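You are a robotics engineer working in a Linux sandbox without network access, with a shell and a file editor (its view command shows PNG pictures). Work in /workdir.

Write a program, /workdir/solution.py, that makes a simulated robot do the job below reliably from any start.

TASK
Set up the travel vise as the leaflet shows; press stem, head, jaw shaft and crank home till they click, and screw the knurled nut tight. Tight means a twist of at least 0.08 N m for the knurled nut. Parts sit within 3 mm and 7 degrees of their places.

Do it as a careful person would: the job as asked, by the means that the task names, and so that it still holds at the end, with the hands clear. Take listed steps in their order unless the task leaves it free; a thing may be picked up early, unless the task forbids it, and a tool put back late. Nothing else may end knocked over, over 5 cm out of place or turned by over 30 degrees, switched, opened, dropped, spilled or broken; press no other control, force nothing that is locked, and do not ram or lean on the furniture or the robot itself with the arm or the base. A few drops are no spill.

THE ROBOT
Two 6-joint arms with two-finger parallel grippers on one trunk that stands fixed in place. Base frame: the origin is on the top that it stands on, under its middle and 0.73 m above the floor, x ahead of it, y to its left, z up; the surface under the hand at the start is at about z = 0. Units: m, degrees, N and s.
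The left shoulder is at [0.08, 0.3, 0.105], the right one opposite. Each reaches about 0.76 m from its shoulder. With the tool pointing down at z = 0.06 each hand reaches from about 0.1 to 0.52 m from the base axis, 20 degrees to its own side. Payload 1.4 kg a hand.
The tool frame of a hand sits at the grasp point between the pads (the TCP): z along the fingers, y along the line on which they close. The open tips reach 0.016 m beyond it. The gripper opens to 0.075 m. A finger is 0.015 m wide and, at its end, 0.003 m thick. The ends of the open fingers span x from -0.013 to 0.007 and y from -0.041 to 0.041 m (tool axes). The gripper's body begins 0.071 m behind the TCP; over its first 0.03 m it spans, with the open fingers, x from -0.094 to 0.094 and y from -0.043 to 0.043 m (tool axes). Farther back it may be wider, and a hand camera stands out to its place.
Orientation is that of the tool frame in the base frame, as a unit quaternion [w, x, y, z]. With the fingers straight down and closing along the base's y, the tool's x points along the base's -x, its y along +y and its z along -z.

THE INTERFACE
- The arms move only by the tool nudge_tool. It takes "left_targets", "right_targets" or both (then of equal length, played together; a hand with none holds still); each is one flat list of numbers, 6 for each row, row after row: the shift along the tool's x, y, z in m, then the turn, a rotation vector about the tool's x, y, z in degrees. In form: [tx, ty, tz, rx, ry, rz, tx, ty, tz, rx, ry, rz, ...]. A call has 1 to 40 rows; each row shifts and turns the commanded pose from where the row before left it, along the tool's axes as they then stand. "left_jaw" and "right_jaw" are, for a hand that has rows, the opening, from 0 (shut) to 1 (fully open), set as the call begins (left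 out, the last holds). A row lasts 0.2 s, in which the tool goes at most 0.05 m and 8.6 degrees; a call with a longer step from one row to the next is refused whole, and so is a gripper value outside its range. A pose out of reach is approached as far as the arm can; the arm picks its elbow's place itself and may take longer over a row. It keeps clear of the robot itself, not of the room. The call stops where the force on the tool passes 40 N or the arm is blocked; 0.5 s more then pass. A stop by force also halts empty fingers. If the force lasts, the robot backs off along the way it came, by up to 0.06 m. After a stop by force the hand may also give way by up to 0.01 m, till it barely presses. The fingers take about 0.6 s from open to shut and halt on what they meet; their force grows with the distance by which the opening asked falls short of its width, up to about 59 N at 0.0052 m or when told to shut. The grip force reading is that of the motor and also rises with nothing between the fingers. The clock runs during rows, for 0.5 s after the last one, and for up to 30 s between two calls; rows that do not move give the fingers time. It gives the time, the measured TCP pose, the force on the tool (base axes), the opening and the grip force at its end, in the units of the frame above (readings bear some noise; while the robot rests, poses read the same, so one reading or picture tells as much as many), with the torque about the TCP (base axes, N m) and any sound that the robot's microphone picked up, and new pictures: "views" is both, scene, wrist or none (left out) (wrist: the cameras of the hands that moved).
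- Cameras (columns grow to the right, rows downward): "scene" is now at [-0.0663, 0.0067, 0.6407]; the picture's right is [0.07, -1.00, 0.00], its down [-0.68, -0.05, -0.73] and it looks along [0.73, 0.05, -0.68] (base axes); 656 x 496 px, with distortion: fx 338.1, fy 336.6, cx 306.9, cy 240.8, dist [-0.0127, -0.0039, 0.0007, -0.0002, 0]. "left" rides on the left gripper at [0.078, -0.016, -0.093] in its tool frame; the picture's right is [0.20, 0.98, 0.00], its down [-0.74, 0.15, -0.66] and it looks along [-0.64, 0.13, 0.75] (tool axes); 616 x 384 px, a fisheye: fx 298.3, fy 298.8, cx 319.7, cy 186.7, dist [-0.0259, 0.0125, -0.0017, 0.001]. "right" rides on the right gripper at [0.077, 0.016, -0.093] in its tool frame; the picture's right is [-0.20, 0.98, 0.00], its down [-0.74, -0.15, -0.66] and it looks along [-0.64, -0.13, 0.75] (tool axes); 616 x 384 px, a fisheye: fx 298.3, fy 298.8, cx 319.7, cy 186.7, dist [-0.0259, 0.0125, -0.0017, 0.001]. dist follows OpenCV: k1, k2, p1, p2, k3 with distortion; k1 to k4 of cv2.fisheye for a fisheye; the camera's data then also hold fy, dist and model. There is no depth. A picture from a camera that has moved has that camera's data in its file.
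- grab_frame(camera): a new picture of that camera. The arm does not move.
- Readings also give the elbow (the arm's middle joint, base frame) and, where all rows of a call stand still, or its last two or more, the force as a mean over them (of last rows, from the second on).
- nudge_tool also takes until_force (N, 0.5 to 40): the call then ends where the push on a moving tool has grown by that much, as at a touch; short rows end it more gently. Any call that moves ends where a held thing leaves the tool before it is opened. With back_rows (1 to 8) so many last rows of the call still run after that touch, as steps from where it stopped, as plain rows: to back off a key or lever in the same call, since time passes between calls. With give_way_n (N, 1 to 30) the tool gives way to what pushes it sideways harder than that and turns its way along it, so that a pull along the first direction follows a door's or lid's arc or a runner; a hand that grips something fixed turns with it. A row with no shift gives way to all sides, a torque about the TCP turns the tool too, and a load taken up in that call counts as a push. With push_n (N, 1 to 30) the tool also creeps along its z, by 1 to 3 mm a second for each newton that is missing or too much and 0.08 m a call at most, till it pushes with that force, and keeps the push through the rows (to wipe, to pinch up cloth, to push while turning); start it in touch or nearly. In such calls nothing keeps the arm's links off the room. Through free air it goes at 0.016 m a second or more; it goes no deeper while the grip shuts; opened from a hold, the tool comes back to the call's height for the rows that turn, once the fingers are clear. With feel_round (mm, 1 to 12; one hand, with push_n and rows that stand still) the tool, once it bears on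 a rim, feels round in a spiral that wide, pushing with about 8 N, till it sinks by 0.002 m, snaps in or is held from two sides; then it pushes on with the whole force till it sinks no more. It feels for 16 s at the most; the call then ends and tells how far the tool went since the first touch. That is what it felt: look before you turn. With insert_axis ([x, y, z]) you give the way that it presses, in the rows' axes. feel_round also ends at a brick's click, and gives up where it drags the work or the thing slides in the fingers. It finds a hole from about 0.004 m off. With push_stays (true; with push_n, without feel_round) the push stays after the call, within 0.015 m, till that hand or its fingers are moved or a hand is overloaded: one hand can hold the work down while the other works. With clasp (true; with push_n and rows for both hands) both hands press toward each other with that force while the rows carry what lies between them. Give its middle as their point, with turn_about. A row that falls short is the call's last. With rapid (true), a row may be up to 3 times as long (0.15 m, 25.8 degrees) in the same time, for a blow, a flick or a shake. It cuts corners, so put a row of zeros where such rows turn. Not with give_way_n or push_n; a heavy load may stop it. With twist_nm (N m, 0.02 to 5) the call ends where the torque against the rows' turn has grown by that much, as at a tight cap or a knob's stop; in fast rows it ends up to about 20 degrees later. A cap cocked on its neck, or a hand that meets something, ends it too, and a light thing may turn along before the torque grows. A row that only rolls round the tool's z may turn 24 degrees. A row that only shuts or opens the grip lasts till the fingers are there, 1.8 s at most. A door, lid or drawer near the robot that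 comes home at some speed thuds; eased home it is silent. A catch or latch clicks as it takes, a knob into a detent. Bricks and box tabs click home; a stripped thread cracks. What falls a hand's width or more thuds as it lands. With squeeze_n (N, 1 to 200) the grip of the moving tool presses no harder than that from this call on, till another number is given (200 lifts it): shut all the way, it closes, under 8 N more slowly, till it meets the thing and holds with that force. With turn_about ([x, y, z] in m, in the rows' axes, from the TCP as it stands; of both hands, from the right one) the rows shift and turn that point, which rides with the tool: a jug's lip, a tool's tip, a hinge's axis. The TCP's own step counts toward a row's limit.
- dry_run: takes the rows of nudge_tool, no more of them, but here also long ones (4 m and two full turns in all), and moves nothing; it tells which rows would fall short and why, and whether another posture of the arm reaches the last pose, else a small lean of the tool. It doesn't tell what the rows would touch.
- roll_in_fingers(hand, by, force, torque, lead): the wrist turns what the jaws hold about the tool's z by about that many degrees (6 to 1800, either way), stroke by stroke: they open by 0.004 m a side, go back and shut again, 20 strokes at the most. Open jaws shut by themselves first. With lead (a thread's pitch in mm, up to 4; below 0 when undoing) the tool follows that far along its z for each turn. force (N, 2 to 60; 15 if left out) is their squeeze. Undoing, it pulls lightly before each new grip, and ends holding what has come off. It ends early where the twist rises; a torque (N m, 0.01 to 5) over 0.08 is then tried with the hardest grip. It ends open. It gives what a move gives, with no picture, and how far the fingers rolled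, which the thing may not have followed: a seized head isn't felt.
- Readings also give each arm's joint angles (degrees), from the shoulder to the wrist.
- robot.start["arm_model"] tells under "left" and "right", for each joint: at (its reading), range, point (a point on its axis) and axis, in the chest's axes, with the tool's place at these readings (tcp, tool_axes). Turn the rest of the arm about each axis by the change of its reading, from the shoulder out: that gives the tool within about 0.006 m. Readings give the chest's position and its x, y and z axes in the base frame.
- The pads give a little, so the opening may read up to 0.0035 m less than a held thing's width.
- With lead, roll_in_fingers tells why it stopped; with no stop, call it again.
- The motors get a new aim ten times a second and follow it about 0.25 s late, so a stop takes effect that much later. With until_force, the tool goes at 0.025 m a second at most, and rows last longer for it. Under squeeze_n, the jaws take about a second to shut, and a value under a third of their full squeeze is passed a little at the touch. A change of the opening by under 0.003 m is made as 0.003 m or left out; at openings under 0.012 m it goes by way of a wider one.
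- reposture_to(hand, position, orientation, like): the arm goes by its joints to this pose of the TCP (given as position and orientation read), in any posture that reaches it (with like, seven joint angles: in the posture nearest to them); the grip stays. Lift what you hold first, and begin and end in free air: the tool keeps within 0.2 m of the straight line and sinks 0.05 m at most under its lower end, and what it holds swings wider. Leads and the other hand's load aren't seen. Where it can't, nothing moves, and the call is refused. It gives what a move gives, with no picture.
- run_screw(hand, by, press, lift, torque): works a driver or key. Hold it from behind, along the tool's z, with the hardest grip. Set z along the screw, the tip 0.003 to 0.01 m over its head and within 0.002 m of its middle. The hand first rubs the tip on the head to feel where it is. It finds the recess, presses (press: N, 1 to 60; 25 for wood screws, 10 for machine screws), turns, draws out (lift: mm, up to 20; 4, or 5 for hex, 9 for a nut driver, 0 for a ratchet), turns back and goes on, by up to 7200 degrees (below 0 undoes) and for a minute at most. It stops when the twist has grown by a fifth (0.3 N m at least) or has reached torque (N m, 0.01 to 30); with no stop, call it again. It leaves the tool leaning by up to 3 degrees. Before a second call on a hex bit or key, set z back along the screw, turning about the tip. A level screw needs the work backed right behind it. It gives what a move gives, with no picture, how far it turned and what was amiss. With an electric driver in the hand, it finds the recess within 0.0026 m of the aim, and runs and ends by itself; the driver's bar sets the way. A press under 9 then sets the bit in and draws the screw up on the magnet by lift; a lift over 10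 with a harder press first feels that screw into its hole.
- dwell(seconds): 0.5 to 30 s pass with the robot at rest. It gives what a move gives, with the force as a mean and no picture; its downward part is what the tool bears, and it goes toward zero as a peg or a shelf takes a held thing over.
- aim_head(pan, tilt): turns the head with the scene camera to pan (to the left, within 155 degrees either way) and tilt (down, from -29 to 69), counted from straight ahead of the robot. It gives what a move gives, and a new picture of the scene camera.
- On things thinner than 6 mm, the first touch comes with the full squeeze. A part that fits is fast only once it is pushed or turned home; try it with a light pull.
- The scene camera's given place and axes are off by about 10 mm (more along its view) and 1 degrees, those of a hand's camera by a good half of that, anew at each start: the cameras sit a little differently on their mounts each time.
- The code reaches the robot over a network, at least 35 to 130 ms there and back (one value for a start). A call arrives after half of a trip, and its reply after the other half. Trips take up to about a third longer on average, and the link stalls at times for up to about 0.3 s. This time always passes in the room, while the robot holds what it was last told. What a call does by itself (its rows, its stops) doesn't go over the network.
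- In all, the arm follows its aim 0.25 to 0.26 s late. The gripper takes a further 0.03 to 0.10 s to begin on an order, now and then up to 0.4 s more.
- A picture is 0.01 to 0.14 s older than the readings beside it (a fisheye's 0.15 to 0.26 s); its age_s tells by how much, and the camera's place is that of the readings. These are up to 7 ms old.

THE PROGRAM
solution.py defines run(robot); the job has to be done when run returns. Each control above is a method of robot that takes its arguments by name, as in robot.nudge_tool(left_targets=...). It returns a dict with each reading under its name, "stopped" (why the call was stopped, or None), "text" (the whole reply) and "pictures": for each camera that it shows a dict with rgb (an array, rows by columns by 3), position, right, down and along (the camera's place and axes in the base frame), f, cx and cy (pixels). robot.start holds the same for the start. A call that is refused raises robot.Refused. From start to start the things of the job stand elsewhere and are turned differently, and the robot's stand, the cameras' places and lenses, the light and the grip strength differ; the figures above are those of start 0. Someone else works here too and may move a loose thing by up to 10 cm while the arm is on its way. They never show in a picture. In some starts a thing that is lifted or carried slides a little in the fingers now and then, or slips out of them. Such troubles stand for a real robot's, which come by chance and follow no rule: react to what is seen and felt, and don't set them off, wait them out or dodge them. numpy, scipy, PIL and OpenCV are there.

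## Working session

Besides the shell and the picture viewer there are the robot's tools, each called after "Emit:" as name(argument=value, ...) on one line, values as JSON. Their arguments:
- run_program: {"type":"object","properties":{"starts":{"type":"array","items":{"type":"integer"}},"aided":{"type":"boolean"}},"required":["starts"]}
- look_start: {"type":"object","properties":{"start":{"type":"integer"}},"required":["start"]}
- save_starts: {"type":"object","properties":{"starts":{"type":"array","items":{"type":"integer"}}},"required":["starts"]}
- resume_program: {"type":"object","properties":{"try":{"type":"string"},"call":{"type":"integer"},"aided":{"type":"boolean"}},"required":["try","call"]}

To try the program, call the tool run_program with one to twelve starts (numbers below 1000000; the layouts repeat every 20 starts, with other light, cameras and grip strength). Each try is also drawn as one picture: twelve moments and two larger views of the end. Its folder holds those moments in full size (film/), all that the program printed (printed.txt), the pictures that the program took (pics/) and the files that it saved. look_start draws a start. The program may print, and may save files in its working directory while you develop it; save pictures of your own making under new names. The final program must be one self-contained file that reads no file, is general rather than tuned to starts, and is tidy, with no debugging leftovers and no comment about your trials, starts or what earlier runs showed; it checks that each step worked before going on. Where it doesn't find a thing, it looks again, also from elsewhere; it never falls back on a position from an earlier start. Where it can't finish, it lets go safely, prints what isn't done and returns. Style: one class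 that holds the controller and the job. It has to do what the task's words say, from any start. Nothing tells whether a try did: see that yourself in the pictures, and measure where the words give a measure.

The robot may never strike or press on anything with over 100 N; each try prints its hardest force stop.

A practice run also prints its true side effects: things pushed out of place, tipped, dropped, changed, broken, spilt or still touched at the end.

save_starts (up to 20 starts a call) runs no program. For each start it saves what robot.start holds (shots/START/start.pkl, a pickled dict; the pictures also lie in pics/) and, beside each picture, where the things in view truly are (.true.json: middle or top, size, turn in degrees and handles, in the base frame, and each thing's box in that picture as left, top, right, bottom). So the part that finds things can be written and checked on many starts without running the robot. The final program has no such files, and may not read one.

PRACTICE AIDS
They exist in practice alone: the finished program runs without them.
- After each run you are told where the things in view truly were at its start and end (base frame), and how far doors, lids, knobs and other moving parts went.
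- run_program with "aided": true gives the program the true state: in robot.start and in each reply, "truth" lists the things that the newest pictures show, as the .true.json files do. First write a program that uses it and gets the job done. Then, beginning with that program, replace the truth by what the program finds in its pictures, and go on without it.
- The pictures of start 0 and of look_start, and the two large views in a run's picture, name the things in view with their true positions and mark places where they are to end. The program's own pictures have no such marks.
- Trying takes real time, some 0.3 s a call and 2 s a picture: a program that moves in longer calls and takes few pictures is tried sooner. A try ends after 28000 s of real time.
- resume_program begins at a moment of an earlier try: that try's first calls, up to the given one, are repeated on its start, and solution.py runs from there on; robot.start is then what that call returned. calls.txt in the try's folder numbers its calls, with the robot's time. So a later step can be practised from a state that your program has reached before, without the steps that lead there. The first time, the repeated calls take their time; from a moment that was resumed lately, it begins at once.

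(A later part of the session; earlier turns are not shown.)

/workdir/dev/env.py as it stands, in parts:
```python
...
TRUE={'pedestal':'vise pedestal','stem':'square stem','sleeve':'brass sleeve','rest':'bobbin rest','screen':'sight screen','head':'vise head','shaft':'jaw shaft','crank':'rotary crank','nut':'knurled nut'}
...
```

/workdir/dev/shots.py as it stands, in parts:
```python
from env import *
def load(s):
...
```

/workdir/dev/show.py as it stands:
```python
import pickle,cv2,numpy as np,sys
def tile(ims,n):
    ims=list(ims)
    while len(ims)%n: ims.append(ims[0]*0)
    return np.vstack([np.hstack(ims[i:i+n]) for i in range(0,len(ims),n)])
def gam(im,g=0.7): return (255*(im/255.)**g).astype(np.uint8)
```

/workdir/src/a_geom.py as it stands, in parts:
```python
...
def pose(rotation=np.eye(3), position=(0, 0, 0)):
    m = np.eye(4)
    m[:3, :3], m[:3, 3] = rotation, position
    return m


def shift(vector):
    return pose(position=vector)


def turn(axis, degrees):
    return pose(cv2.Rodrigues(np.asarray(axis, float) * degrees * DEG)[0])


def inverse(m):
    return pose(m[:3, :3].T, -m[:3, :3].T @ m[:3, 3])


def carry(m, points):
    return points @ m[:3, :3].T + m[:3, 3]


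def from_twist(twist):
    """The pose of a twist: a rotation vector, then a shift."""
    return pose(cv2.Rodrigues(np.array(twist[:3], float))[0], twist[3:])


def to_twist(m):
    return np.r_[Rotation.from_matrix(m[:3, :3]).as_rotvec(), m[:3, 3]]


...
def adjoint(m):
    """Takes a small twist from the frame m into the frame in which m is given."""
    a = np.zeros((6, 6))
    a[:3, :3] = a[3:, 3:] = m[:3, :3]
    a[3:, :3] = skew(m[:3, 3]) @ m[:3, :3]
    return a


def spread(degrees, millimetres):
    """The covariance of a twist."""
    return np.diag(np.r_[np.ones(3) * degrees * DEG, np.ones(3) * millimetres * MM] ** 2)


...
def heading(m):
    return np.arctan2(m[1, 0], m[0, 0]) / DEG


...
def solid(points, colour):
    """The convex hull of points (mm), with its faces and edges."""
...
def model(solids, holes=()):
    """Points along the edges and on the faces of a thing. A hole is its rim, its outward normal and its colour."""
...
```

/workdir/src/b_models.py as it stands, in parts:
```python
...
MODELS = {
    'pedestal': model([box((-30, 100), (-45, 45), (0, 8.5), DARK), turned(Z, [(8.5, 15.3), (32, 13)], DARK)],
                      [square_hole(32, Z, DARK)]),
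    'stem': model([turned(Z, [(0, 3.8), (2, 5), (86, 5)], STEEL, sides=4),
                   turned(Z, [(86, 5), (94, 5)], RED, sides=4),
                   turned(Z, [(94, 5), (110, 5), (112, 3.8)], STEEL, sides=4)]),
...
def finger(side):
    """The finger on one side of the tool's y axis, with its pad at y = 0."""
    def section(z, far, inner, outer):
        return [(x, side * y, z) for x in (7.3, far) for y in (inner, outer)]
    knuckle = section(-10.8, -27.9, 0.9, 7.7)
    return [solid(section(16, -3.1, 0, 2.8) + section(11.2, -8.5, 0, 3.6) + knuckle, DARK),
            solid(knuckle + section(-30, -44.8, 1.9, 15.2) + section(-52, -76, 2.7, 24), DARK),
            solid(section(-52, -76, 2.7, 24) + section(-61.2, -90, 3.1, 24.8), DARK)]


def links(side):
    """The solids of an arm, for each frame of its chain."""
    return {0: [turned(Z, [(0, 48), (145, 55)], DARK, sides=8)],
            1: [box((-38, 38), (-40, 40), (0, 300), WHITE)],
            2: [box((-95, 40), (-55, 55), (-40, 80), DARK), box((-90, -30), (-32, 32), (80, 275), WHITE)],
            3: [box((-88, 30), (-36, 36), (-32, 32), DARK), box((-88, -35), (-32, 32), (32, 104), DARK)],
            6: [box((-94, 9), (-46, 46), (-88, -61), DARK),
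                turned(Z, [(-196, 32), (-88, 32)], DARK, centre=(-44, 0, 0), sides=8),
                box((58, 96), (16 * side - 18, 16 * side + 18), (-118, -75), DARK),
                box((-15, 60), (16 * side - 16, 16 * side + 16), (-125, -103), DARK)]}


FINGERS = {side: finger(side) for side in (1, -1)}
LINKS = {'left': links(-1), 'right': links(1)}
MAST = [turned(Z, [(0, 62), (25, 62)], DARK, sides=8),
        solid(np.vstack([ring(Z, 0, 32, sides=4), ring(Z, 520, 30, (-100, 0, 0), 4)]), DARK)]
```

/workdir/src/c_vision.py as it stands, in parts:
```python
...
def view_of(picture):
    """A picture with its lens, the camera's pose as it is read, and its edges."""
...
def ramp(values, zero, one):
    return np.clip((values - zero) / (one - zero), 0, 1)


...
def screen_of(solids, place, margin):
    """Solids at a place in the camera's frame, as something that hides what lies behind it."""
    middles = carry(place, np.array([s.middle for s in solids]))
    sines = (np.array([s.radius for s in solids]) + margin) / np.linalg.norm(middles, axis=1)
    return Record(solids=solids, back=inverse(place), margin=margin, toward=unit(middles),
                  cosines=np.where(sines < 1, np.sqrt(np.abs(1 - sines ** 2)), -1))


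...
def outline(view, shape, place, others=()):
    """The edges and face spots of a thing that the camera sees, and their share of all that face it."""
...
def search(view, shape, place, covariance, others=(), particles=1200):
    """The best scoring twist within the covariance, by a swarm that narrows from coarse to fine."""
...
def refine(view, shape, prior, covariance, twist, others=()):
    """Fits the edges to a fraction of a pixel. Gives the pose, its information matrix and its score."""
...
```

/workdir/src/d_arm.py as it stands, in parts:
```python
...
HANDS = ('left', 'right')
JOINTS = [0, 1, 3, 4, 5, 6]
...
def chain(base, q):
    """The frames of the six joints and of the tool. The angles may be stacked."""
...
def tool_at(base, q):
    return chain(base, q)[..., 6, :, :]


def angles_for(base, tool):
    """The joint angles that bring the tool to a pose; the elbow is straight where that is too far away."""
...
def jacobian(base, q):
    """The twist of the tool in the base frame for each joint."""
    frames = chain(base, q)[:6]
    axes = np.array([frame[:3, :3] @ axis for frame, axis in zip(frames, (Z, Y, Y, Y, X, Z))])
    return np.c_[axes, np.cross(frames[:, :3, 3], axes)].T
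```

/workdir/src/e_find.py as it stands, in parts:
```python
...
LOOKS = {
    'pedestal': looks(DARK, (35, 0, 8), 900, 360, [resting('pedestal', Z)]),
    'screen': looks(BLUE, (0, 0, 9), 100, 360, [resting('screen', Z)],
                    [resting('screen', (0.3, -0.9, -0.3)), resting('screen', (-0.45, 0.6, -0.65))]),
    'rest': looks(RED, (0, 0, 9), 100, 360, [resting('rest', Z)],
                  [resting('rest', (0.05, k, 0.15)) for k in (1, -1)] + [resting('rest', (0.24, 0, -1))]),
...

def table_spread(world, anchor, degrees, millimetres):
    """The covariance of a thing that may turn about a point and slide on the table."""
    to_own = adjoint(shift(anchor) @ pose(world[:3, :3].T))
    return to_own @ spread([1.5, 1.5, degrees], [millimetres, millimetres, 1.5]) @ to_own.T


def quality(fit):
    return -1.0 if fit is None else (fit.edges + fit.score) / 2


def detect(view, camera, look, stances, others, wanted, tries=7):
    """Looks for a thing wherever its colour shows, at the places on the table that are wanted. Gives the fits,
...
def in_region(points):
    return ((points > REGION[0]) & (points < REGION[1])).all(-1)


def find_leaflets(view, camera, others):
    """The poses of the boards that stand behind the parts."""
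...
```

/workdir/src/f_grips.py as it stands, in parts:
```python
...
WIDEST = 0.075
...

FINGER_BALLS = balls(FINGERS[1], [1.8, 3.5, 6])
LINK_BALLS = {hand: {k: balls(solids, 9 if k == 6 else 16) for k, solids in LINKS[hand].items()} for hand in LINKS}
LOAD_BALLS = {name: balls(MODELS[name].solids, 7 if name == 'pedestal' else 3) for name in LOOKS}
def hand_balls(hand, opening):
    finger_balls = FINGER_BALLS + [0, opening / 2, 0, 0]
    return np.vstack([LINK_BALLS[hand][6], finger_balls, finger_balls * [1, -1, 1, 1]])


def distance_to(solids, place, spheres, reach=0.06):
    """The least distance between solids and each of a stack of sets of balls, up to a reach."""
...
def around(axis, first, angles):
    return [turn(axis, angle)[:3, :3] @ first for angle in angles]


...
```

```bash
cd /workdir; python3 - <<'E'
s=open('src/b_models.py').read()
a=s.index("    knuckle = section");b=s.index("def links")
s=s[:a]+'''    knuckle, root = section(-9.6, -27.1, 0.9, 7.4), section(-45, -60.2, 3.4, 21.8)
    return [solid(section(16, -3.2, 0.1, 2.8) + section(11.2, -8.5, 0.1, 3.7) + knuckle, DARK),
            solid(knuckle + root, DARK), solid(root + section(-53, -76, 3.4, 25) + section(-61.2, -90, 3.4, 25), DARK)]


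def open_fingers(opening):
    """A model of both fingers with only those edges that stand free against the room."""
    shape = model([solid((s.corners + side * Y * opening / 2) / MM, DARK) for side in (1, -1) for s in finger(side)[:2]])
    shape.kinds[:] = 0
    shape.lengths[shape.points[:, 2] < -44.5 * MM] = 0
    return shape


'''+s[b:]
open('src/b_models.py','w').write(s)
s=open('src/f_grips.py').read()
s=s.replace("[1.8, 3.5, 6]","[2, 5, 8]")
open('src/f_grips.py','w').write(s)
E
cat > src/g_class.py <<'E'
# ---------------------------------------------------------------- the robot and the job

EYES = {'left': 'left eye', 'right': 'right eye', 'scene': 'scene eye'}
PLAY = np.radians([0.06, 0.1, 0.1, 0.15, 0.15, 0.15])
PARKED = {'left': np.radians([25, -25, 95, 75, 90, 0]), 'right': np.radians([-25, -25, 95, 75, 90, 0])}
SURE = 0.56


class ViseBuilder:
    """Keeps a filtered picture of the arms and the parts, plans and drives the arms, and does the job.
    A step that fails raises RuntimeError."""

    def __init__(self, robot):
        self.robot, self.now = robot, robot.start
        self.things, self.arms, self.slots = {}, {}, {}
        self.covariance = np.zeros((0, 0))
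        self.random = np.random.default_rng(0)
        self.clutter, self.misleading, self.done = [], [], []
        for hand in HANDS:
            data = robot.start['arm_model'][hand]
            base = (np.array(robot.start['chest position']) + data['point'][0]) * [1, 1, 0]
            q = angles_for(base, self.tool_reading(hand))
            self.arms[hand] = Record(base=base, limits=np.radians(data['range'])[JOINTS].T, q=q, aim=q, trim=np.zeros(6),
                                     offset=np.zeros(6), play=np.zeros(6), opening=WIDEST)
            self.reset((hand, 'offset'), np.diag(np.radians([0.5, 0.6, 0.7, 2.2, 2.2, 2.2]) ** 2))
            self.reset((hand, 'play'), np.diag(PLAY ** 2))
            mount = inverse(self.tool_reading(hand)) @ view_of(robot.start['pictures'][hand]).read
            self.attach(EYES[hand], hand, mount, spread(0.35, [3.5, 3.5, 7]))

    # ------------------------------------------------------------ what is known

    def tool_reading(self, hand):
        rotation = Rotation.from_quat(np.roll(self.now[hand + '_orientation'], -1)).as_matrix()
        return pose(rotation, self.now[hand + '_position'])

    def reset(self, key, covariance):
        """Gives six states of the filter a new covariance, tied to no others."""
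        if key not in self.slots:
            self.slots[key] = slice(len(self.covariance), len(self.covariance) + 6)
            self.covariance = np.pad(self.covariance, (0, 6))
        slot = self.slots[key]
        self.covariance[slot], self.covariance[:, slot] = 0, 0
        self.covariance[slot, slot] = covariance

    def attach(self, name, parent, local, covariance, rough=False):
        self.things[name] = Record(parent=parent, local=local, rough=rough)
        self.reset(name, covariance)

    def angles(self, hand):
        arm = self.arms[hand]
        return arm.q + arm.offset + arm.play

    def world(self, name):
        if name is None:
            return np.eye(4)
        if name in HANDS:
            return tool_at(self.arms[name].base, self.angles(name))
        return self.world(self.things[name].parent) @ self.things[name].local

    def sensitivity(self, name):
        """How the filter's states move a thing, as a twist in the base frame."""
        if name in self.things:
            rows = self.sensitivity(self.things[name].parent)
            rows[:, self.slots[name]] = adjoint(self.world(name))
            return rows
        rows = np.zeros((6, len(self.covariance)))
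        if name in HANDS:
            for kind in ('offset', 'play'):
                rows[:, self.slots[name, kind]] = jacobian(self.arms[name].base, self.angles(name))
        return rows

    def relative(self, name, frame):
        """How the filter's states move a thing against a frame, as a twist in its own."""
        return adjoint(inverse(self.world(name))) @ (self.sensitivity(name) - self.sensitivity(frame))

    def doubt(self, name, frame):
        rows = self.relative(name, frame)
        return rows @ self.covariance @ rows.T

    def absorb(self, name, eye, fit):
        """Takes a fit into the filter, trusting it no further than the models are exact."""
        rows = self.relative(name, eye)
        twist = to_twist(inverse(self.world(name)) @ self.world(eye) @ fit.place)
        middle = np.average(fit.seen.points, axis=0, weights=fit.seen.weights)
        toward = inverse(fit.place)[:3, 3] - middle
        distance, size = np.linalg.norm(toward), np.linalg.norm(fit.seen.points - middle, axis=1).mean()
        floor = spread(0.1 + 0.4 * MM * distance / size / DEG / 0.1, 0.8 * distance)
        floor[3:, 3:] += np.outer(toward, toward) * (0.002 + 0.15 * MM / size) ** 2
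        floor = adjoint(shift(middle)) @ floor @ adjoint(shift(middle)).T
        soften = np.linalg.inv(np.eye(6) + fit.information @ floor)
        information, pull = soften @ fit.information, soften @ (fit.information @ twist + fit.pull)
        cross = self.covariance @ rows.T
        gain = cross @ np.linalg.inv(np.eye(6) + information @ rows @ cross)
        change = gain @ pull
        self.covariance -= gain @ information @ cross.T
        self.covariance = (self.covariance + self.covariance.T) / 2
        for key, thing in self.things.items():
            thing.local = thing.local @ from_twist(change[self.slots[key]])
        for hand, arm in self.arms.items():
            arm.offset = arm.offset + change[self.slots[hand, 'offset']]
            arm.play = arm.play + change[self.slots[hand, 'play']]

    def lay(self, name, world, degrees, millimetres, rough=False):
        """Notes that a part rests on the table, in the stance that is nearest to a pose."""
        look = LOOKS[name]
        stance = max(look.stances + look.knocked, key=lambda stance: stance.pose[2, :3] @ world[2, :3])
        level = turn(Z, heading(world @ inverse(stance.pose))) @ stance.pose
        level[:2, 3] += (carry(world, look.anchor) - carry(level, look.anchor))[:2]
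        lean = 0.2 if abs(stance.pose[2, 2]) > 0.99 or name == 'head' else 1.5
        covariance = table_spread(level, look.anchor, degrees, millimetres, lean)
        if stance.stand and stance.stand not in self.things:
            self.attach(stance.stand, None, level, covariance)
            self.attach(name, stance.stand, np.eye(4), spread(1, 0.5), rough)
        else:
            self.attach(name, None, level, covariance, rough)

    def forget(self, name):
        del self.things[name]

    def held(self, hand):
        return next((name for name in LOOKS if name in self.things and self.things[name].parent == hand), None)

    def bodies(self):
        return [name for name in self.things if name not in EYES.values()]

    def shape(self, name):
        return MODELS[name.split()[0]]

    def arm_solids(self, hand):
        frames = chain(self.arms[hand].base, self.angles(hand))
        return [(solids, frames[k]) for k, solids in LINKS[hand].items()] + [
            (FINGERS[side], frames[6] @ shift(side * Y * self.arms[hand].opening / 2)) for side in (1, -1)]

    # ------------------------------------------------------------ seeing

    def picture(self, camera):
        return view_of(self.robot.grab_frame(camera=camera)['pictures'][camera])

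    def screens(self, camera, target=None, eye=None):
        """All that may hide a thing from a camera."""
        back = inverse(self.world(EYES[camera]) if eye is None else eye)
        found = [screen_of(MAST, back, 5 * MM)] if camera == 'scene' else []
        for hand in HANDS:
            solids = self.arm_solids(hand)
            if hand == camera:
                own = inverse(self.things[EYES[hand]].local) @ inverse(self.world(hand))
                found += [screen_of(s[:1] if s is LINKS[hand][6] else s, own @ at, 0.7 * MM) for s, at in solids[-3:]]
            else:
                found += [screen_of(s, back @ at, (6 if camera == 'scene' else 2) * MM) for s, at in solids]
        return found + [screen_of(self.shape(name).solids, back @ self.world(name),
                                  3 * MM if camera == 'scene' and target not in self.things else -0.3 * MM)
                        for name in self.bodies() if name != target]

    def track(self, view, camera, name):
        """Fits a known thing. True if it is there, False if it should show and doesn't, None if it is out of sight."""
        eye, shape, others = EYES[camera], self.shape(name), self.screens(camera, name)
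        prior = inverse(self.world(eye)) @ self.world(name)
        seen = outline(view, shape, prior, others)
        if seen.weights.sum() < 50 or seen.share < 0.2:
            return None
        fits, looseness = [], [np.zeros((6, 6))]
        if self.things[name].parent in HANDS:
            looseness.append(spread(5, 3))
        elif self.things[name].parent is None and name in LOOKS:
            looseness.append(table_spread(self.world(name), LOOKS[name].anchor, 8, 6, 0.2))
        for extra in looseness:
            covariance = self.doubt(name, eye) + extra + spread(0.3, 0.4)
            twist, _ = search(view, shape, prior, covariance, others, particles=600)
            fits.append((refine(view, shape, prior, covariance, twist, others), extra))
            if quality(fits[-1][0]) > 0.78:
                break
        fit, extra = fits[-1] if quality(fits[-1][0]) > max(quality(fits[0][0]) + 0.06, SURE + 0.04) else fits[0]
        if quality(fit) < SURE:
            return False if seen.share > 0.5 else None
        self.covariance[self.slots[name], self.slots[name]] += extra
        self.absorb(name, eye, fit)
        return True

    def look(self, camera, *first, view=None):
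        """Takes a picture and fits all that is known and near. Gives the picture, with what was seen in it."""
        view = view or self.picture(camera)
        eye = self.world(EYES[camera])[:3, 3]
        near = [name for name in self.bodies() if name.split()[0] != 'leaflet' and not self.things[name].rough
                and (camera == 'scene' or np.linalg.norm(self.world(name)[:3, 3] - eye) < 0.3)]
        near.sort(key=lambda name: -self.shape(name).radius)
        view.seen = {name: self.track(view, camera, name) for name in dict.fromkeys([*first, *near])}
        return view

    def calibrate(self, hand):
        """Finds how the hand's camera sits from how it sees the open fingers."""
        view, eye = view_of(self.robot.start['pictures'][hand]), EYES[hand]
        shape, prior = open_fingers(self.now[hand + '_gripper_width']), inverse(self.things[eye].local)
        covariance = self.doubt(hand, eye)
        fit = refine(view, shape, prior, covariance, search(view, shape, prior, covariance, particles=2500)[0])
        if quality(fit) > SURE:
            self.absorb(hand, eye, fit)

    def spot(self, view, camera, name, around=None, reach=1.0, knocked=False):
        """Looks for a part all over a picture, or around a place, and notes where it is."""
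        def wanted(points):
            chosen = in_region(points) if around is None else np.linalg.norm(points - around[:2], axis=1) < reach
            for place in [place for wrong, place in self.misleading if wrong == name]:
                chosen &= np.linalg.norm(points - place[:2], axis=1) > 0.025
            return chosen
        look, eye = LOOKS[name], EYES[camera]
        stances = [stance for stance in look.stances if stance.stand not in self.things] + knocked * look.knocked
        fits = detect(view, self.world(eye), look, stances, self.screens(camera, name), wanted, 12 if knocked else 8)
        if not fits or fits[0].worth < (0.5 if camera == 'scene' else SURE):
            return False
        fit = fits[0]
        self.lay(name, fit.world, 20, 30, rough=np.linalg.norm(fit.place[:3, 3]) > 0.27)
        self.absorb(name, eye, fit)
        return True

    def overview(self):
        """Parks the arms and finds the leaflets and the parts from above."""
        for hand in HANDS:
            self.calibrate(hand)
        rise = {hand: [arm.q, arm.q + np.radians([0, -15, 0, 0, 0, 0]), PARKED[hand]] for hand, arm in self.arms.items()}
        self.drive({hand: self.rows_along(hand, path) for hand, path in rise.items()})
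        view = view_of(self.robot.aim_head(pan=0, tilt=52)['pictures']['scene'])
        self.attach(EYES['scene'], None, view.read, spread(0.5, [5, 5, 10]))
        for k, fit in enumerate(find_leaflets(view, view.read, self.screens('scene'))):
            world = view.read @ fit.place
            level = shift(world[:3, 3] * [1, 1, 0]) @ turn(Z, heading(world))
            self.attach(f'leaflet {k}', None, level, spread([0.2, 0.5, 3], [30, 30, 1]))
            self.absorb(f'leaflet {k}', EYES['scene'], fit)
        for name in LOOKS:
            self.spot(view, 'scene', name)

    # ------------------------------------------------------------ driving

    def drive(self, paths, **options):
        """Sends the arms through commanded joint angles, one row for each."""
        count = max(map(len, paths.values()))
        for first in range(0, count, 40):
            rows = {}
            for hand, path in paths.items():
                arm = self.arms[hand]
                part = np.array([arm.aim] + [path[min(k, len(path) - 1)] for k in range(first, min(first + 40, count))])
                tools = tool_at(arm.base, part)
                twists = np.array([to_twist(inverse(a) @ b) for a, b in zip(tools, tools[1:])])
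                rows[hand + '_targets'] = np.c_[twists[:, 3:], twists[:, :3] / DEG].ravel().tolist()
                arm.aim = part[-1]
            self.note(self.robot.nudge_tool(**rows, **options))
            if self.now['stopped'] or 'out of reach' in self.now['text']:
                for hand in paths:
                    self.arms[hand].aim, self.arms[hand].trim = self.arms[hand].q, np.zeros(6)
                raise RuntimeError(self.now['stopped'] or 'a pose was out of reach')

    def note(self, reply):
        """Takes in the readings. The joints' play is drawn anew as far as they have moved."""
        self.now = reply
        for hand, arm in self.arms.items():
            q, slot = angles_for(arm.base, self.tool_reading(hand)), self.slots[hand, 'play']
            kept = np.exp(-np.abs(q - arm.q).max() / (12 * DEG))
            self.covariance[slot] *= kept
            self.covariance[:, slot] *= kept
            self.covariance[slot, slot] += (1 - kept ** 2) * np.diag(PLAY ** 2)
            arm.q, arm.play, arm.opening = q, arm.play * kept, reply[hand + '_gripper_width']
        for name in self.bodies():
            self.covariance[self.slots[name], self.slots[name]] += spread(0.02, 0.02)

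    def rows_along(self, hand, corners, pace=1.0):
        """Rows through corners in joint space, slow at the ends of each stretch."""
        rows = []
        for a, b in zip(corners, corners[1:]):
            tools = tool_at(self.arms[hand].base, np.linspace(a, b, 21))
            steps = np.array([gap(s, t) for s, t in zip(tools, tools[1:])]).max(0) * 20
            count = int(max(steps[0] / 0.045, steps[1] / 8, np.abs(b - a).max() / (10 * DEG)) / pace * 1.3) + 2
            t = np.arange(1, count + 1) / count
            rows += list(a + np.outer(t - 0.28 * np.sin(2 * np.pi * t) / (2 * np.pi), b - a)) + [b]
        return rows

    def command_for(self, hand, tool):
        arm = self.arms[hand]
        return angles_for(arm.base, tool) - arm.offset - arm.play + arm.trim

    def line(self, hand, tool, step=0.012):
        """Rows that take the tool straight to a pose."""
        arm = self.arms[hand]
        start, end = tool_at(arm.base, np.array([arm.aim, self.command_for(hand, tool)]))
        twist = to_twist(inverse(start) @ end)
        count = int(max(np.linalg.norm(twist[3:]) / step, np.linalg.norm(twist[:3]) / (5 * DEG))) + 1
        return angles_for(arm.base, np.array([start @ from_twist(twist * (k + 1) / count) for k in range(count)]))

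    def glide(self, hand, tool, step=0.012, gain=0.5):
        """Goes straight to a pose, and trims the next command by a share of the miss. Gives the miss, as a twist."""
        arm = self.arms[hand]
        self.drive({hand: self.line(hand, tool, step)})
        arm.trim = arm.trim + gain * (angles_for(arm.base, tool) - self.angles(hand))
        return to_twist(inverse(tool) @ self.world(hand))

    def settle(self, hand, tool, within=0.8 * MM, tries=6):
        for k in range(tries):
            miss = self.glide(hand, tool, gain=0.7 if k < 2 else 0.5)
            if np.linalg.norm(miss[3:]) < within and np.linalg.norm(miss[:3]) < 700 * within * DEG:
                return

    def set_jaw(self, hand, opening, **options):
        self.drive({hand: [self.arms[hand].aim]}, **{hand + '_jaw': min(opening / WIDEST, 1.0)}, **options)

    # ------------------------------------------------------------ planning

    def obstacles(self, hand, skip=()):
        """Solids that an arm has to keep clear of, each with its pose and an extra margin."""
        found = [(self.shape(name).solids, self.world(name), 6 * MM if self.things[name].rough or ' ' in name else 0)
                 for name in self.bodies() if name not in skip and self.things[name].parent != hand]
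        other = other_hand(hand)
        if other not in skip:
            found += [(solids, place, 4 * MM) for solids, place in self.arm_solids(other)]
        return found + [(MAST, np.eye(4), 10 * MM)]

    def clearance(self, hand, q, opening, obstacles, load=None):
        """How far an arm stays from the table, the obstacles and itself, for each of a stack of joint angles.
        A load is a part's name and its pose in the hand."""
        frames = chain(self.arms[hand].base, q)
        sets = {**LINK_BALLS[hand], 6: hand_balls(hand, opening)}
        if load:
            sets[6] = np.vstack([sets[6], np.c_[carry(load[1], LOAD_BALLS[load[0]][:, :3]), LOAD_BALLS[load[0]][:, 3]]])
        spheres = {k: np.concatenate([b[:, :3] @ frames[:, k, :3, :3].transpose(0, 2, 1) + frames[:, k, None, :3, 3],
                                      np.broadcast_to(b[:, 3:], (len(q), len(b), 1))], -1) for k, b in sets.items()}
        moving = np.concatenate([spheres[k] for k in (1, 2, 3, 6)], 1)
        least = (moving[..., 2] - moving[..., 3]).min(1)
        low, high = (moving[..., :3] - moving[..., 3:]).min((0, 1)), (moving[..., :3] + moving[..., 3:]).max((0, 1))
        for solids, place, margin in obstacles:
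            corners = carry(place, np.vstack([s.corners for s in solids]))
            near = ((moving[..., :3] > corners.min(0) - moving[..., 3:] - 0.04)
                    & (moving[..., :3] < corners.max(0) + moving[..., 3:] + 0.04)).all(-1)
            if near.any():
                apart = distance_to(solids, place, moving[near][:, None], 0.04) - margin
                np.minimum.at(least, np.nonzero(near)[0], apart)
        for k in (0, 1):
            own = (spheres[6][..., :3] - frames[:, k, None, :3, 3]) @ frames[:, k, :3, :3]
            apart = distance_to(LINKS[hand][k], np.eye(4), np.concatenate([own, spheres[6][..., 3:]], -1), 0.05)
            least = np.minimum(least, apart - 10 * MM)
        return np.minimum(least, 0.03)

    def strain(self, hand, tools):
        """A cost for each of a stack of tool poses: it grows near the joints' ends and where the hand's body is low."""
        arm = self.arms[hand]
        q = angles_for(arm.base, tools) - arm.offset
        room = np.minimum(q - arm.limits[0], arm.limits[1] - q) / DEG
        room[..., 2] = np.minimum(room[..., 2], q[..., 2] / DEG - 22)
        corners = np.vstack([s.corners for s in LINKS[hand][6]])
        lowest = (tools[..., 2, :3] @ corners.T).min(-1) + tools[..., 2, 3]
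        cost = (ramp(room, 22, 0) ** 2).sum(-1) + 1.5 * ramp(lowest, 0.055, 0.01)
        return np.where((room.min(-1) > 2.5) & (lowest > 0.012), cost, np.inf)

    def load(self, hand):
        name = self.held(hand)
        return name and (name, self.things[name].local)

    def route(self, hand, goal, opening):
        """Corners in joint space of a clear way to the goal: straight if it can be, else by raised places."""
        arm, obstacles, load = self.arms[hand], self.obstacles(hand) + self.clutter, self.load(hand)
        ends = np.array([self.angles(hand), goal])
        places, rooms = tool_at(arm.base, ends)[:, :3, 3], self.clearance(hand, ends, opening, obstacles, load)
        known = {}

        def clear(a, b):
            key = a.tobytes(), b.tobytes()
            if key not in known:
                q = np.linspace(a, b, int(np.abs(b - a).max() / (3 * DEG)) + 4)
                away = np.linalg.norm(tool_at(arm.base, q)[:, None, :3, 3] - places, axis=2)
                needed = np.minimum((rooms - 2 * MM + 0.15 * away).min(1), 0.016)
                known[key] = all((self.clearance(hand, q[k::3], opening, obstacles, load) >= needed[k::3]).all()
                                 for k in range(3))
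            return known[key]

        def raised(q):
            tool = tool_at(arm.base, q)
            tools = np.array([shift(up * Z) @ tool @ shift(-back * Z)
                              for up, back in ((0.04, 0), (0, 0.05), (0.09, 0), (0, 0.11), (0.07, 0.06), (0.16, 0))])
            options = list(np.clip(angles_for(arm.base, tools), arm.limits[0] + 4 * DEG, arm.limits[1] - 4 * DEG))
            options += [q + np.radians([0, -k, 0, 0, 0, 0]) for k in (15, 30)]
            return [option for option in options if (option > arm.limits[0]).all() and (option < arm.limits[1]).all()]

        def length(path):
            return sum(np.abs((b - a) * [1, 1, 1, 0.6, 0.6, 0.4]).max() + 0.15 for a, b in zip(path, path[1:]))

        middles = ends.mean(0) + self.random.normal(size=(25, 6)) * np.radians([25, 20, 25, 30, 20, 30])
        middles = [q for q in middles if np.isfinite(self.strain(hand, tool_at(arm.base, q)))] + [PARKED[hand]]
        paths = [[ends[0], *outs, *mids, *ins, goal] for outs in [[]] + [[q] for q in raised(ends[0])]
                 for ins in [[]] + [[q] for q in raised(goal)] for mids in [[]] + [[q] for q in middles]]
        for path in sorted(paths, key=length):
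            legs = list(zip(path, path[1:]))
            if all(clear(a, b) for a, b in [legs[0], legs[-1], *legs]):
                return path
        return None

    def travel(self, hand, goal, opening=None):
        """Takes an arm to joint angles, or its tool to a pose; parks the other arm if that is in the way."""
        arm = self.arms[hand]
        goal = angles_for(arm.base, goal) if goal.ndim == 2 else goal
        widest = max(arm.opening, opening or 0)
        path = self.route(hand, goal, widest)
        if path is None and goal is not PARKED[hand] and not self.held(other_hand(hand)):
            self.park(other_hand(hand))
            path = self.route(hand, goal, widest)
        if path is None:
            raise RuntimeError(f'the {hand} arm found no clear way')
        corners = [arm.aim] + [np.clip(q - arm.offset + arm.trim, *(arm.limits + [[DEG], [-DEG]])) for q in path[1:]]
        jaw = {} if opening is None else {hand + '_jaw': min(opening / WIDEST, 1.0)}
        self.drive({hand: self.rows_along(hand, corners, 0.6 if self.held(hand) else 0.9)}, **jaw)

    def park(self, hand):
        if np.abs(self.angles(hand) - PARKED[hand]).max() > 8 * DEG:
            self.travel(hand, PARKED[hand])

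E
cat >> src/d_arm.py <<'E'
def other_hand(hand):
    return HANDS[hand == 'left']


E
python3 - <<'E'
s=open('/workdir/src/e_find.py').read()
s=s.replace("def table_spread(world, anchor, degrees, millimetres):","def table_spread(world, anchor, degrees, millimetres, lean=1.5):").replace("spread([1.5, 1.5, degrees], [millimetres, millimetres, 1.5])","spread([lean, lean, degrees], [millimetres, millimetres, lean])")
open('/workdir/src/e_find.py','w').write(s)
E
cat > dev/hooks.py <<'E'
"""dev wrappers: logging, overlays, checkpoints"""
from env import *
import os
def fmt(t): return np.round(np.asarray(t)*np.r_[[57.3]*3,[1000]*3],1).tolist()
LOG=[None]
def log(*a):
    if LOG[0] is None: LOG[0]=open('log.txt','a')
    print(*a,file=LOG[0],flush=True)
class Spy:
    def __init__(s,r,n=0): s.r=r; s.n=n; s.start=r.start; s.Refused=r.Refused; s.truth=r.start.get('truth'); s.t=0
    def __getattr__(s,k):
        f=getattr(s.r,k)
        def g(**kw):
            rep=f(**kw)
            if k!='dry_run' or True: s.n+=1
            if rep.get('truth') and rep.get('pictures'): s.truth=rep['truth']
            s.t=rep.get('t',s.t)
            extra=[l for l in rep['text'].split('\n') if any(w in l.lower() for w in('sound','click','thud','reach','stopp','slip','roll','crack','heard','left the'))]
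            if extra or rep.get('stopped'): log('   #',s.n,k,rep.get('stopped'),' | '.join(extra)[:400])
            return rep
        return g
class Dev(ViseBuilder):
    npic=0
    def picture(s,c):
        v=super().picture(c); v.n=s.robot.n; return v
    def absorb(s,name,eye,fit):
        s.fits=getattr(s,'fits',{}); tw=to_twist(inverse(s.world(name))@s.world(eye)@fit.place); s.fits[name]=f"{name[:4]} {fit.edges:.2f}/{fit.score:.2f} d{np.linalg.norm(tw[3:])*1000:.1f},{np.linalg.norm(tw[:3])*57.3:.1f}"
        super().absorb(name,eye,fit)
    def snap(s,view,camera,tag=''):
        im=cv2.resize(gam(view.rgb[...,::-1],.8),None,fx=2,fy=2,interpolation=cv2.INTER_CUBIC); back=inverse(s.world(EYES[camera]))
        for n in s.bodies():
            o=outline(view,s.shape(n),back@s.world(n),s.screens(camera,n)); st=getattr(view,'seen',{}).get(n)
            for p in o.pixels: cv2.circle(im,tuple(np.rint((p*2+.5)*16).astype(int)),10,{True:(0,255,0),False:(0,0,255),None:(255,0,255)}[st],-1,cv2.LINE_AA,4)
        if view.fisheye: im=im[::-1,::-1]
        cv2.imwrite(f'o{s.robot.n:03d}_{camera}{tag}.jpg',im)
    def look(s,camera,*a,**k):
        s.fits={}; t=time.time(); v=super().look(camera,*a,**k)
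        log(' look',s.robot.n,camera,'; '.join(s.fits.values()),'MISS' if False in v.seen.values() else '',[n for n,x in v.seen.items() if x is False] or '',f'{time.time()-t:.1f}s'); s.snap(v,camera); return v
    def spot(s,view,camera,name,*a,**k):
        s.fits={}; t=time.time(); r=super().spot(view,camera,name,*a,**k)
        log(' spot',s.robot.n,camera,name,r,s.fits.get(name),s.versus(name),f'{time.time()-t:.1f}s')
        if name=='nut' or camera!='scene': s.snap(view,camera,'s')
        return r
    def versus(s,name):
        if name not in s.things: return ''
        W=s.world(name); c=carry(W,MODELS[name].middle)*1000; out=f'at {np.round(c,1).tolist()} yaw {heading(W):.1f}'
        for t in s.robot.truth or []:
            if t['name']==TRUE.get(name): out+=f" err {np.round(c-np.array(t['centre'])*1000,1).tolist()} tyaw {t['yaw']} tilt {t['tilt']}"
        return out
    def route(s,hand,goal,o):
        t=time.time(); p=super().route(hand,goal,o)
        if p is None or time.time()-t>2: log(' route',hand,p and len(p),f'{time.time()-t:.1f}s')
        return p
    def save(s,tag):
        d={k:v for k,v in s.__dict__.items() if k!='robot'}; d['now']={k:v for k,v in s.now.items() if k!='pictures'}
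        pickle.dump((s.robot.n,d),open(f'state_{tag}.pkl','wb')); log('== checkpoint',tag,'call',s.robot.n,'t',s.robot.t,'offs',[np.round(a.offset/DEG,1).tolist() for a in s.arms.values()])
def begin(robot,state=None):
    if state is None: return Dev(Spy(robot))
    n,d=pickle.load(open(state,'rb')); j=Dev.__new__(Dev); j.__dict__.update(d); j.robot=Spy(robot,n); return j
E
sed -i '1s/^/import os; os.environ["OMP_NUM_THREADS"]=os.environ["OPENBLAS_NUM_THREADS"]="1"\n/' dev/env.py
cat > solution.py <<'E'
import sys; sys.path.insert(0,'/workdir/dev')
from hooks import *
def run(robot):
    j=begin(robot); j.overview(); j.save('overview')
    for h in HANDS: j.look(h)
    print(open('log.txt').read())
E
sed -i 's/^from env import \*/exec(open("\/workdir\/dev\/env.py").read())/' dev/hooks.py
```

```text
(no output)
```

Emit:
run_program(starts=[0], aided=true)

```text
start 0: the program ran to its end; ended at 18 s after 4 calls; force stops 0; side effects: none; picture: runs/009_start0/film.png
truly, at the start (base frame, m): vise pedestal middle [0.458, -0.019, 0.016], turned -177.0 degrees; brass sleeve middle [0.467, 0.079, 0.018], turned -114.0 degrees; bobbin rest middle [0.292, 0.137, 0.023], turned 70.0 degrees; sight screen middle [0.45, -0.23, 0.033], turned 129.0 degrees; square stem middle [0.485, 0.17, 0.06], turned -90.0 degrees; vise head middle [0.345, -0.186, 0.011], turned -93.0 degrees; jaw shaft middle [0.305, -0.03, 0.024], turned 90.0 degrees; rotary crank middle [0.421, 0.211, 0.008], turned 131.0 degrees; knurled nut middle [0.373, -0.12, 0.007], turned -169.0 degrees; sun gear middle [0.39, 0.315, 0.021], turned -80.0 degrees; crank knob middle [0.318, 0.312, 0.01], turned -90.0 degrees; planet gear middle [0.475, 0.325, 0.006], turned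 -67.0 degrees; planet gear middle [0.405, 0.39, 0.006], turned -44.0 degrees; crank arm middle [0.314, 0.397, 0.009], turned -102.0 degrees; planet gear middle [0.485, 0.405, 0.006], turned -90.0 degrees; pin cap middle [0.303, 0.49, 0.006], turned -90.0 degrees
truly, at the end (base frame, m): vise pedestal middle [0.458, -0.019, 0.016], turned -177.0 degrees; brass sleeve middle [0.467, 0.079, 0.018], turned -114.0 degrees; bobbin rest middle [0.292, 0.137, 0.023], turned 70.0 degrees; sight screen middle [0.45, -0.23, 0.033], turned 129.0 degrees; square stem middle [0.485, 0.17, 0.06], turned -90.0 degrees; vise head middle [0.345, -0.186, 0.011], turned -93.0 degrees; jaw shaft middle [0.305, -0.03, 0.024], turned 90.0 degrees; rotary crank middle [0.421, 0.211, 0.008], turned 131.0 degrees; knurled nut middle [0.373, -0.12, 0.007], turned -169.0 degrees; crank arm middle [0.314, 0.397, 0.009], turned -102.0 degrees; crank knob middle [0.318, 0.312, 0.01], turned -90.0 degrees; pin cap middle [0.303, 0.49, 0.006], turned -90.0 degrees; sun gear middle [0.39, 0.315, 0.021], turned -80.0 degrees; planet gear middle [0.405, 0.39, 0.006], turned -44.0 degrees; pin cap middle [0.299, 0.545, 0.006], turned -90.0 degrees; gear base middle [0.41, 0.54, 0.018], turned -90.0 degrees
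 spot 2 scene pedestal True pede 0.81/0.87 d0.9,1.3 at [453.7, -29.1, 16.0] yaw -177.9 err [-4.3, -10.1, -0.0] tyaw -177.0 tilt 0 0.8s
 spot 2 scene screen True scre 0.46/0.71 d0.3,0.5 at [446.5, -239.7, 32.6] yaw 127.9 err [-3.5, -9.7, -0.4] tyaw 129.0 tilt 0 0.2s
 spot 2 scene rest True rest 0.70/0.80 d0.3,0.1 at [289.5, 127.1, 22.0] yaw 70.2 err [-2.5, -9.9, -1.0] tyaw 70.0 tilt 0 0.7s
 spot 2 scene shaft True shaf 0.58/0.75 d0.0,0.9 at [302.8, -39.2, 24.0] yaw -92.3 err [-2.2, -9.2, 0.0] tyaw 90.0 tilt 90 2.1s
 spot 2 scene stem True stem 0.59/0.79 d2.8,1.8 at [479.9, 157.5, 60.0] yaw -87.9 err [-5.1, -12.5, -0.0] tyaw -90.0 tilt 0 0.3s
 spot 2 scene head True head 0.65/0.82 d0.2,0.4 at [341.1, -195.3, 11.0] yaw 85.9 err [-3.9, -9.3, -0.0] tyaw -93.0 tilt 90 4.8s
 spot 2 scene crank True cran 0.72/0.76 d0.3,0.1 at [414.4, 197.0, 8.1] yaw -140.4 err [-6.6, -14.0, 0.1] tyaw 131.0 tilt 90 2.7s
 spot 2 scene sleeve True slee 0.76/0.82 d0.1,0.2 at [461.1, 67.8, 18.0] yaw 54.7 err [-5.9, -11.2, -0.0] tyaw -114.0 tilt 0 0.4s
 spot 2 scene nut True nut 0.89/0.83 d0.1,0.1 at [368.0, -129.3, 6.8] yaw 0.7 err [-5.0, -9.3, -0.2] tyaw -169.0 tilt 0 0.2s
== checkpoint overview call 2 t 4.7 offs [[0.0, 0.0, 0.0, 0.0, 0.0, 0.0], [0.0, 0.0, 0.0, 0.0, 0.0, 0.0]]
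 look 3 left    3.3s
 look 4 right    0.7s
```

```bash
cd /workdir; ls; wc -l src/* dev/*.py
```

```text
dev
pics
runs
shots
solution.py
src
start0
v
   183 src/a_geom.py
    86 src/b_models.py
   245 src/c_vision.py
    60 src/d_arm.py
   123 src/e_find.py
    99 src/f_grips.py
   410 src/g_class.py
    35 dev/cam.py
    33 dev/col.py
    56 dev/dims.py
    24 dev/env.py
    33 dev/fing.py
    36 dev/grid.py
    59 dev/hooks.py
    33 dev/kin.py
    38 dev/lib0.py
     9 dev/shots.py
     6 dev/show.py
    21 dev/t1.py
    14 dev/t2.py
    47 dev/t3.py
    22 dev/t4.py
    47 dev/t5.py
    67 dev/t6.py
    16 dev/t7.py
    22 dev/t8.py
    19 dev/t9.py
  1843 total
```

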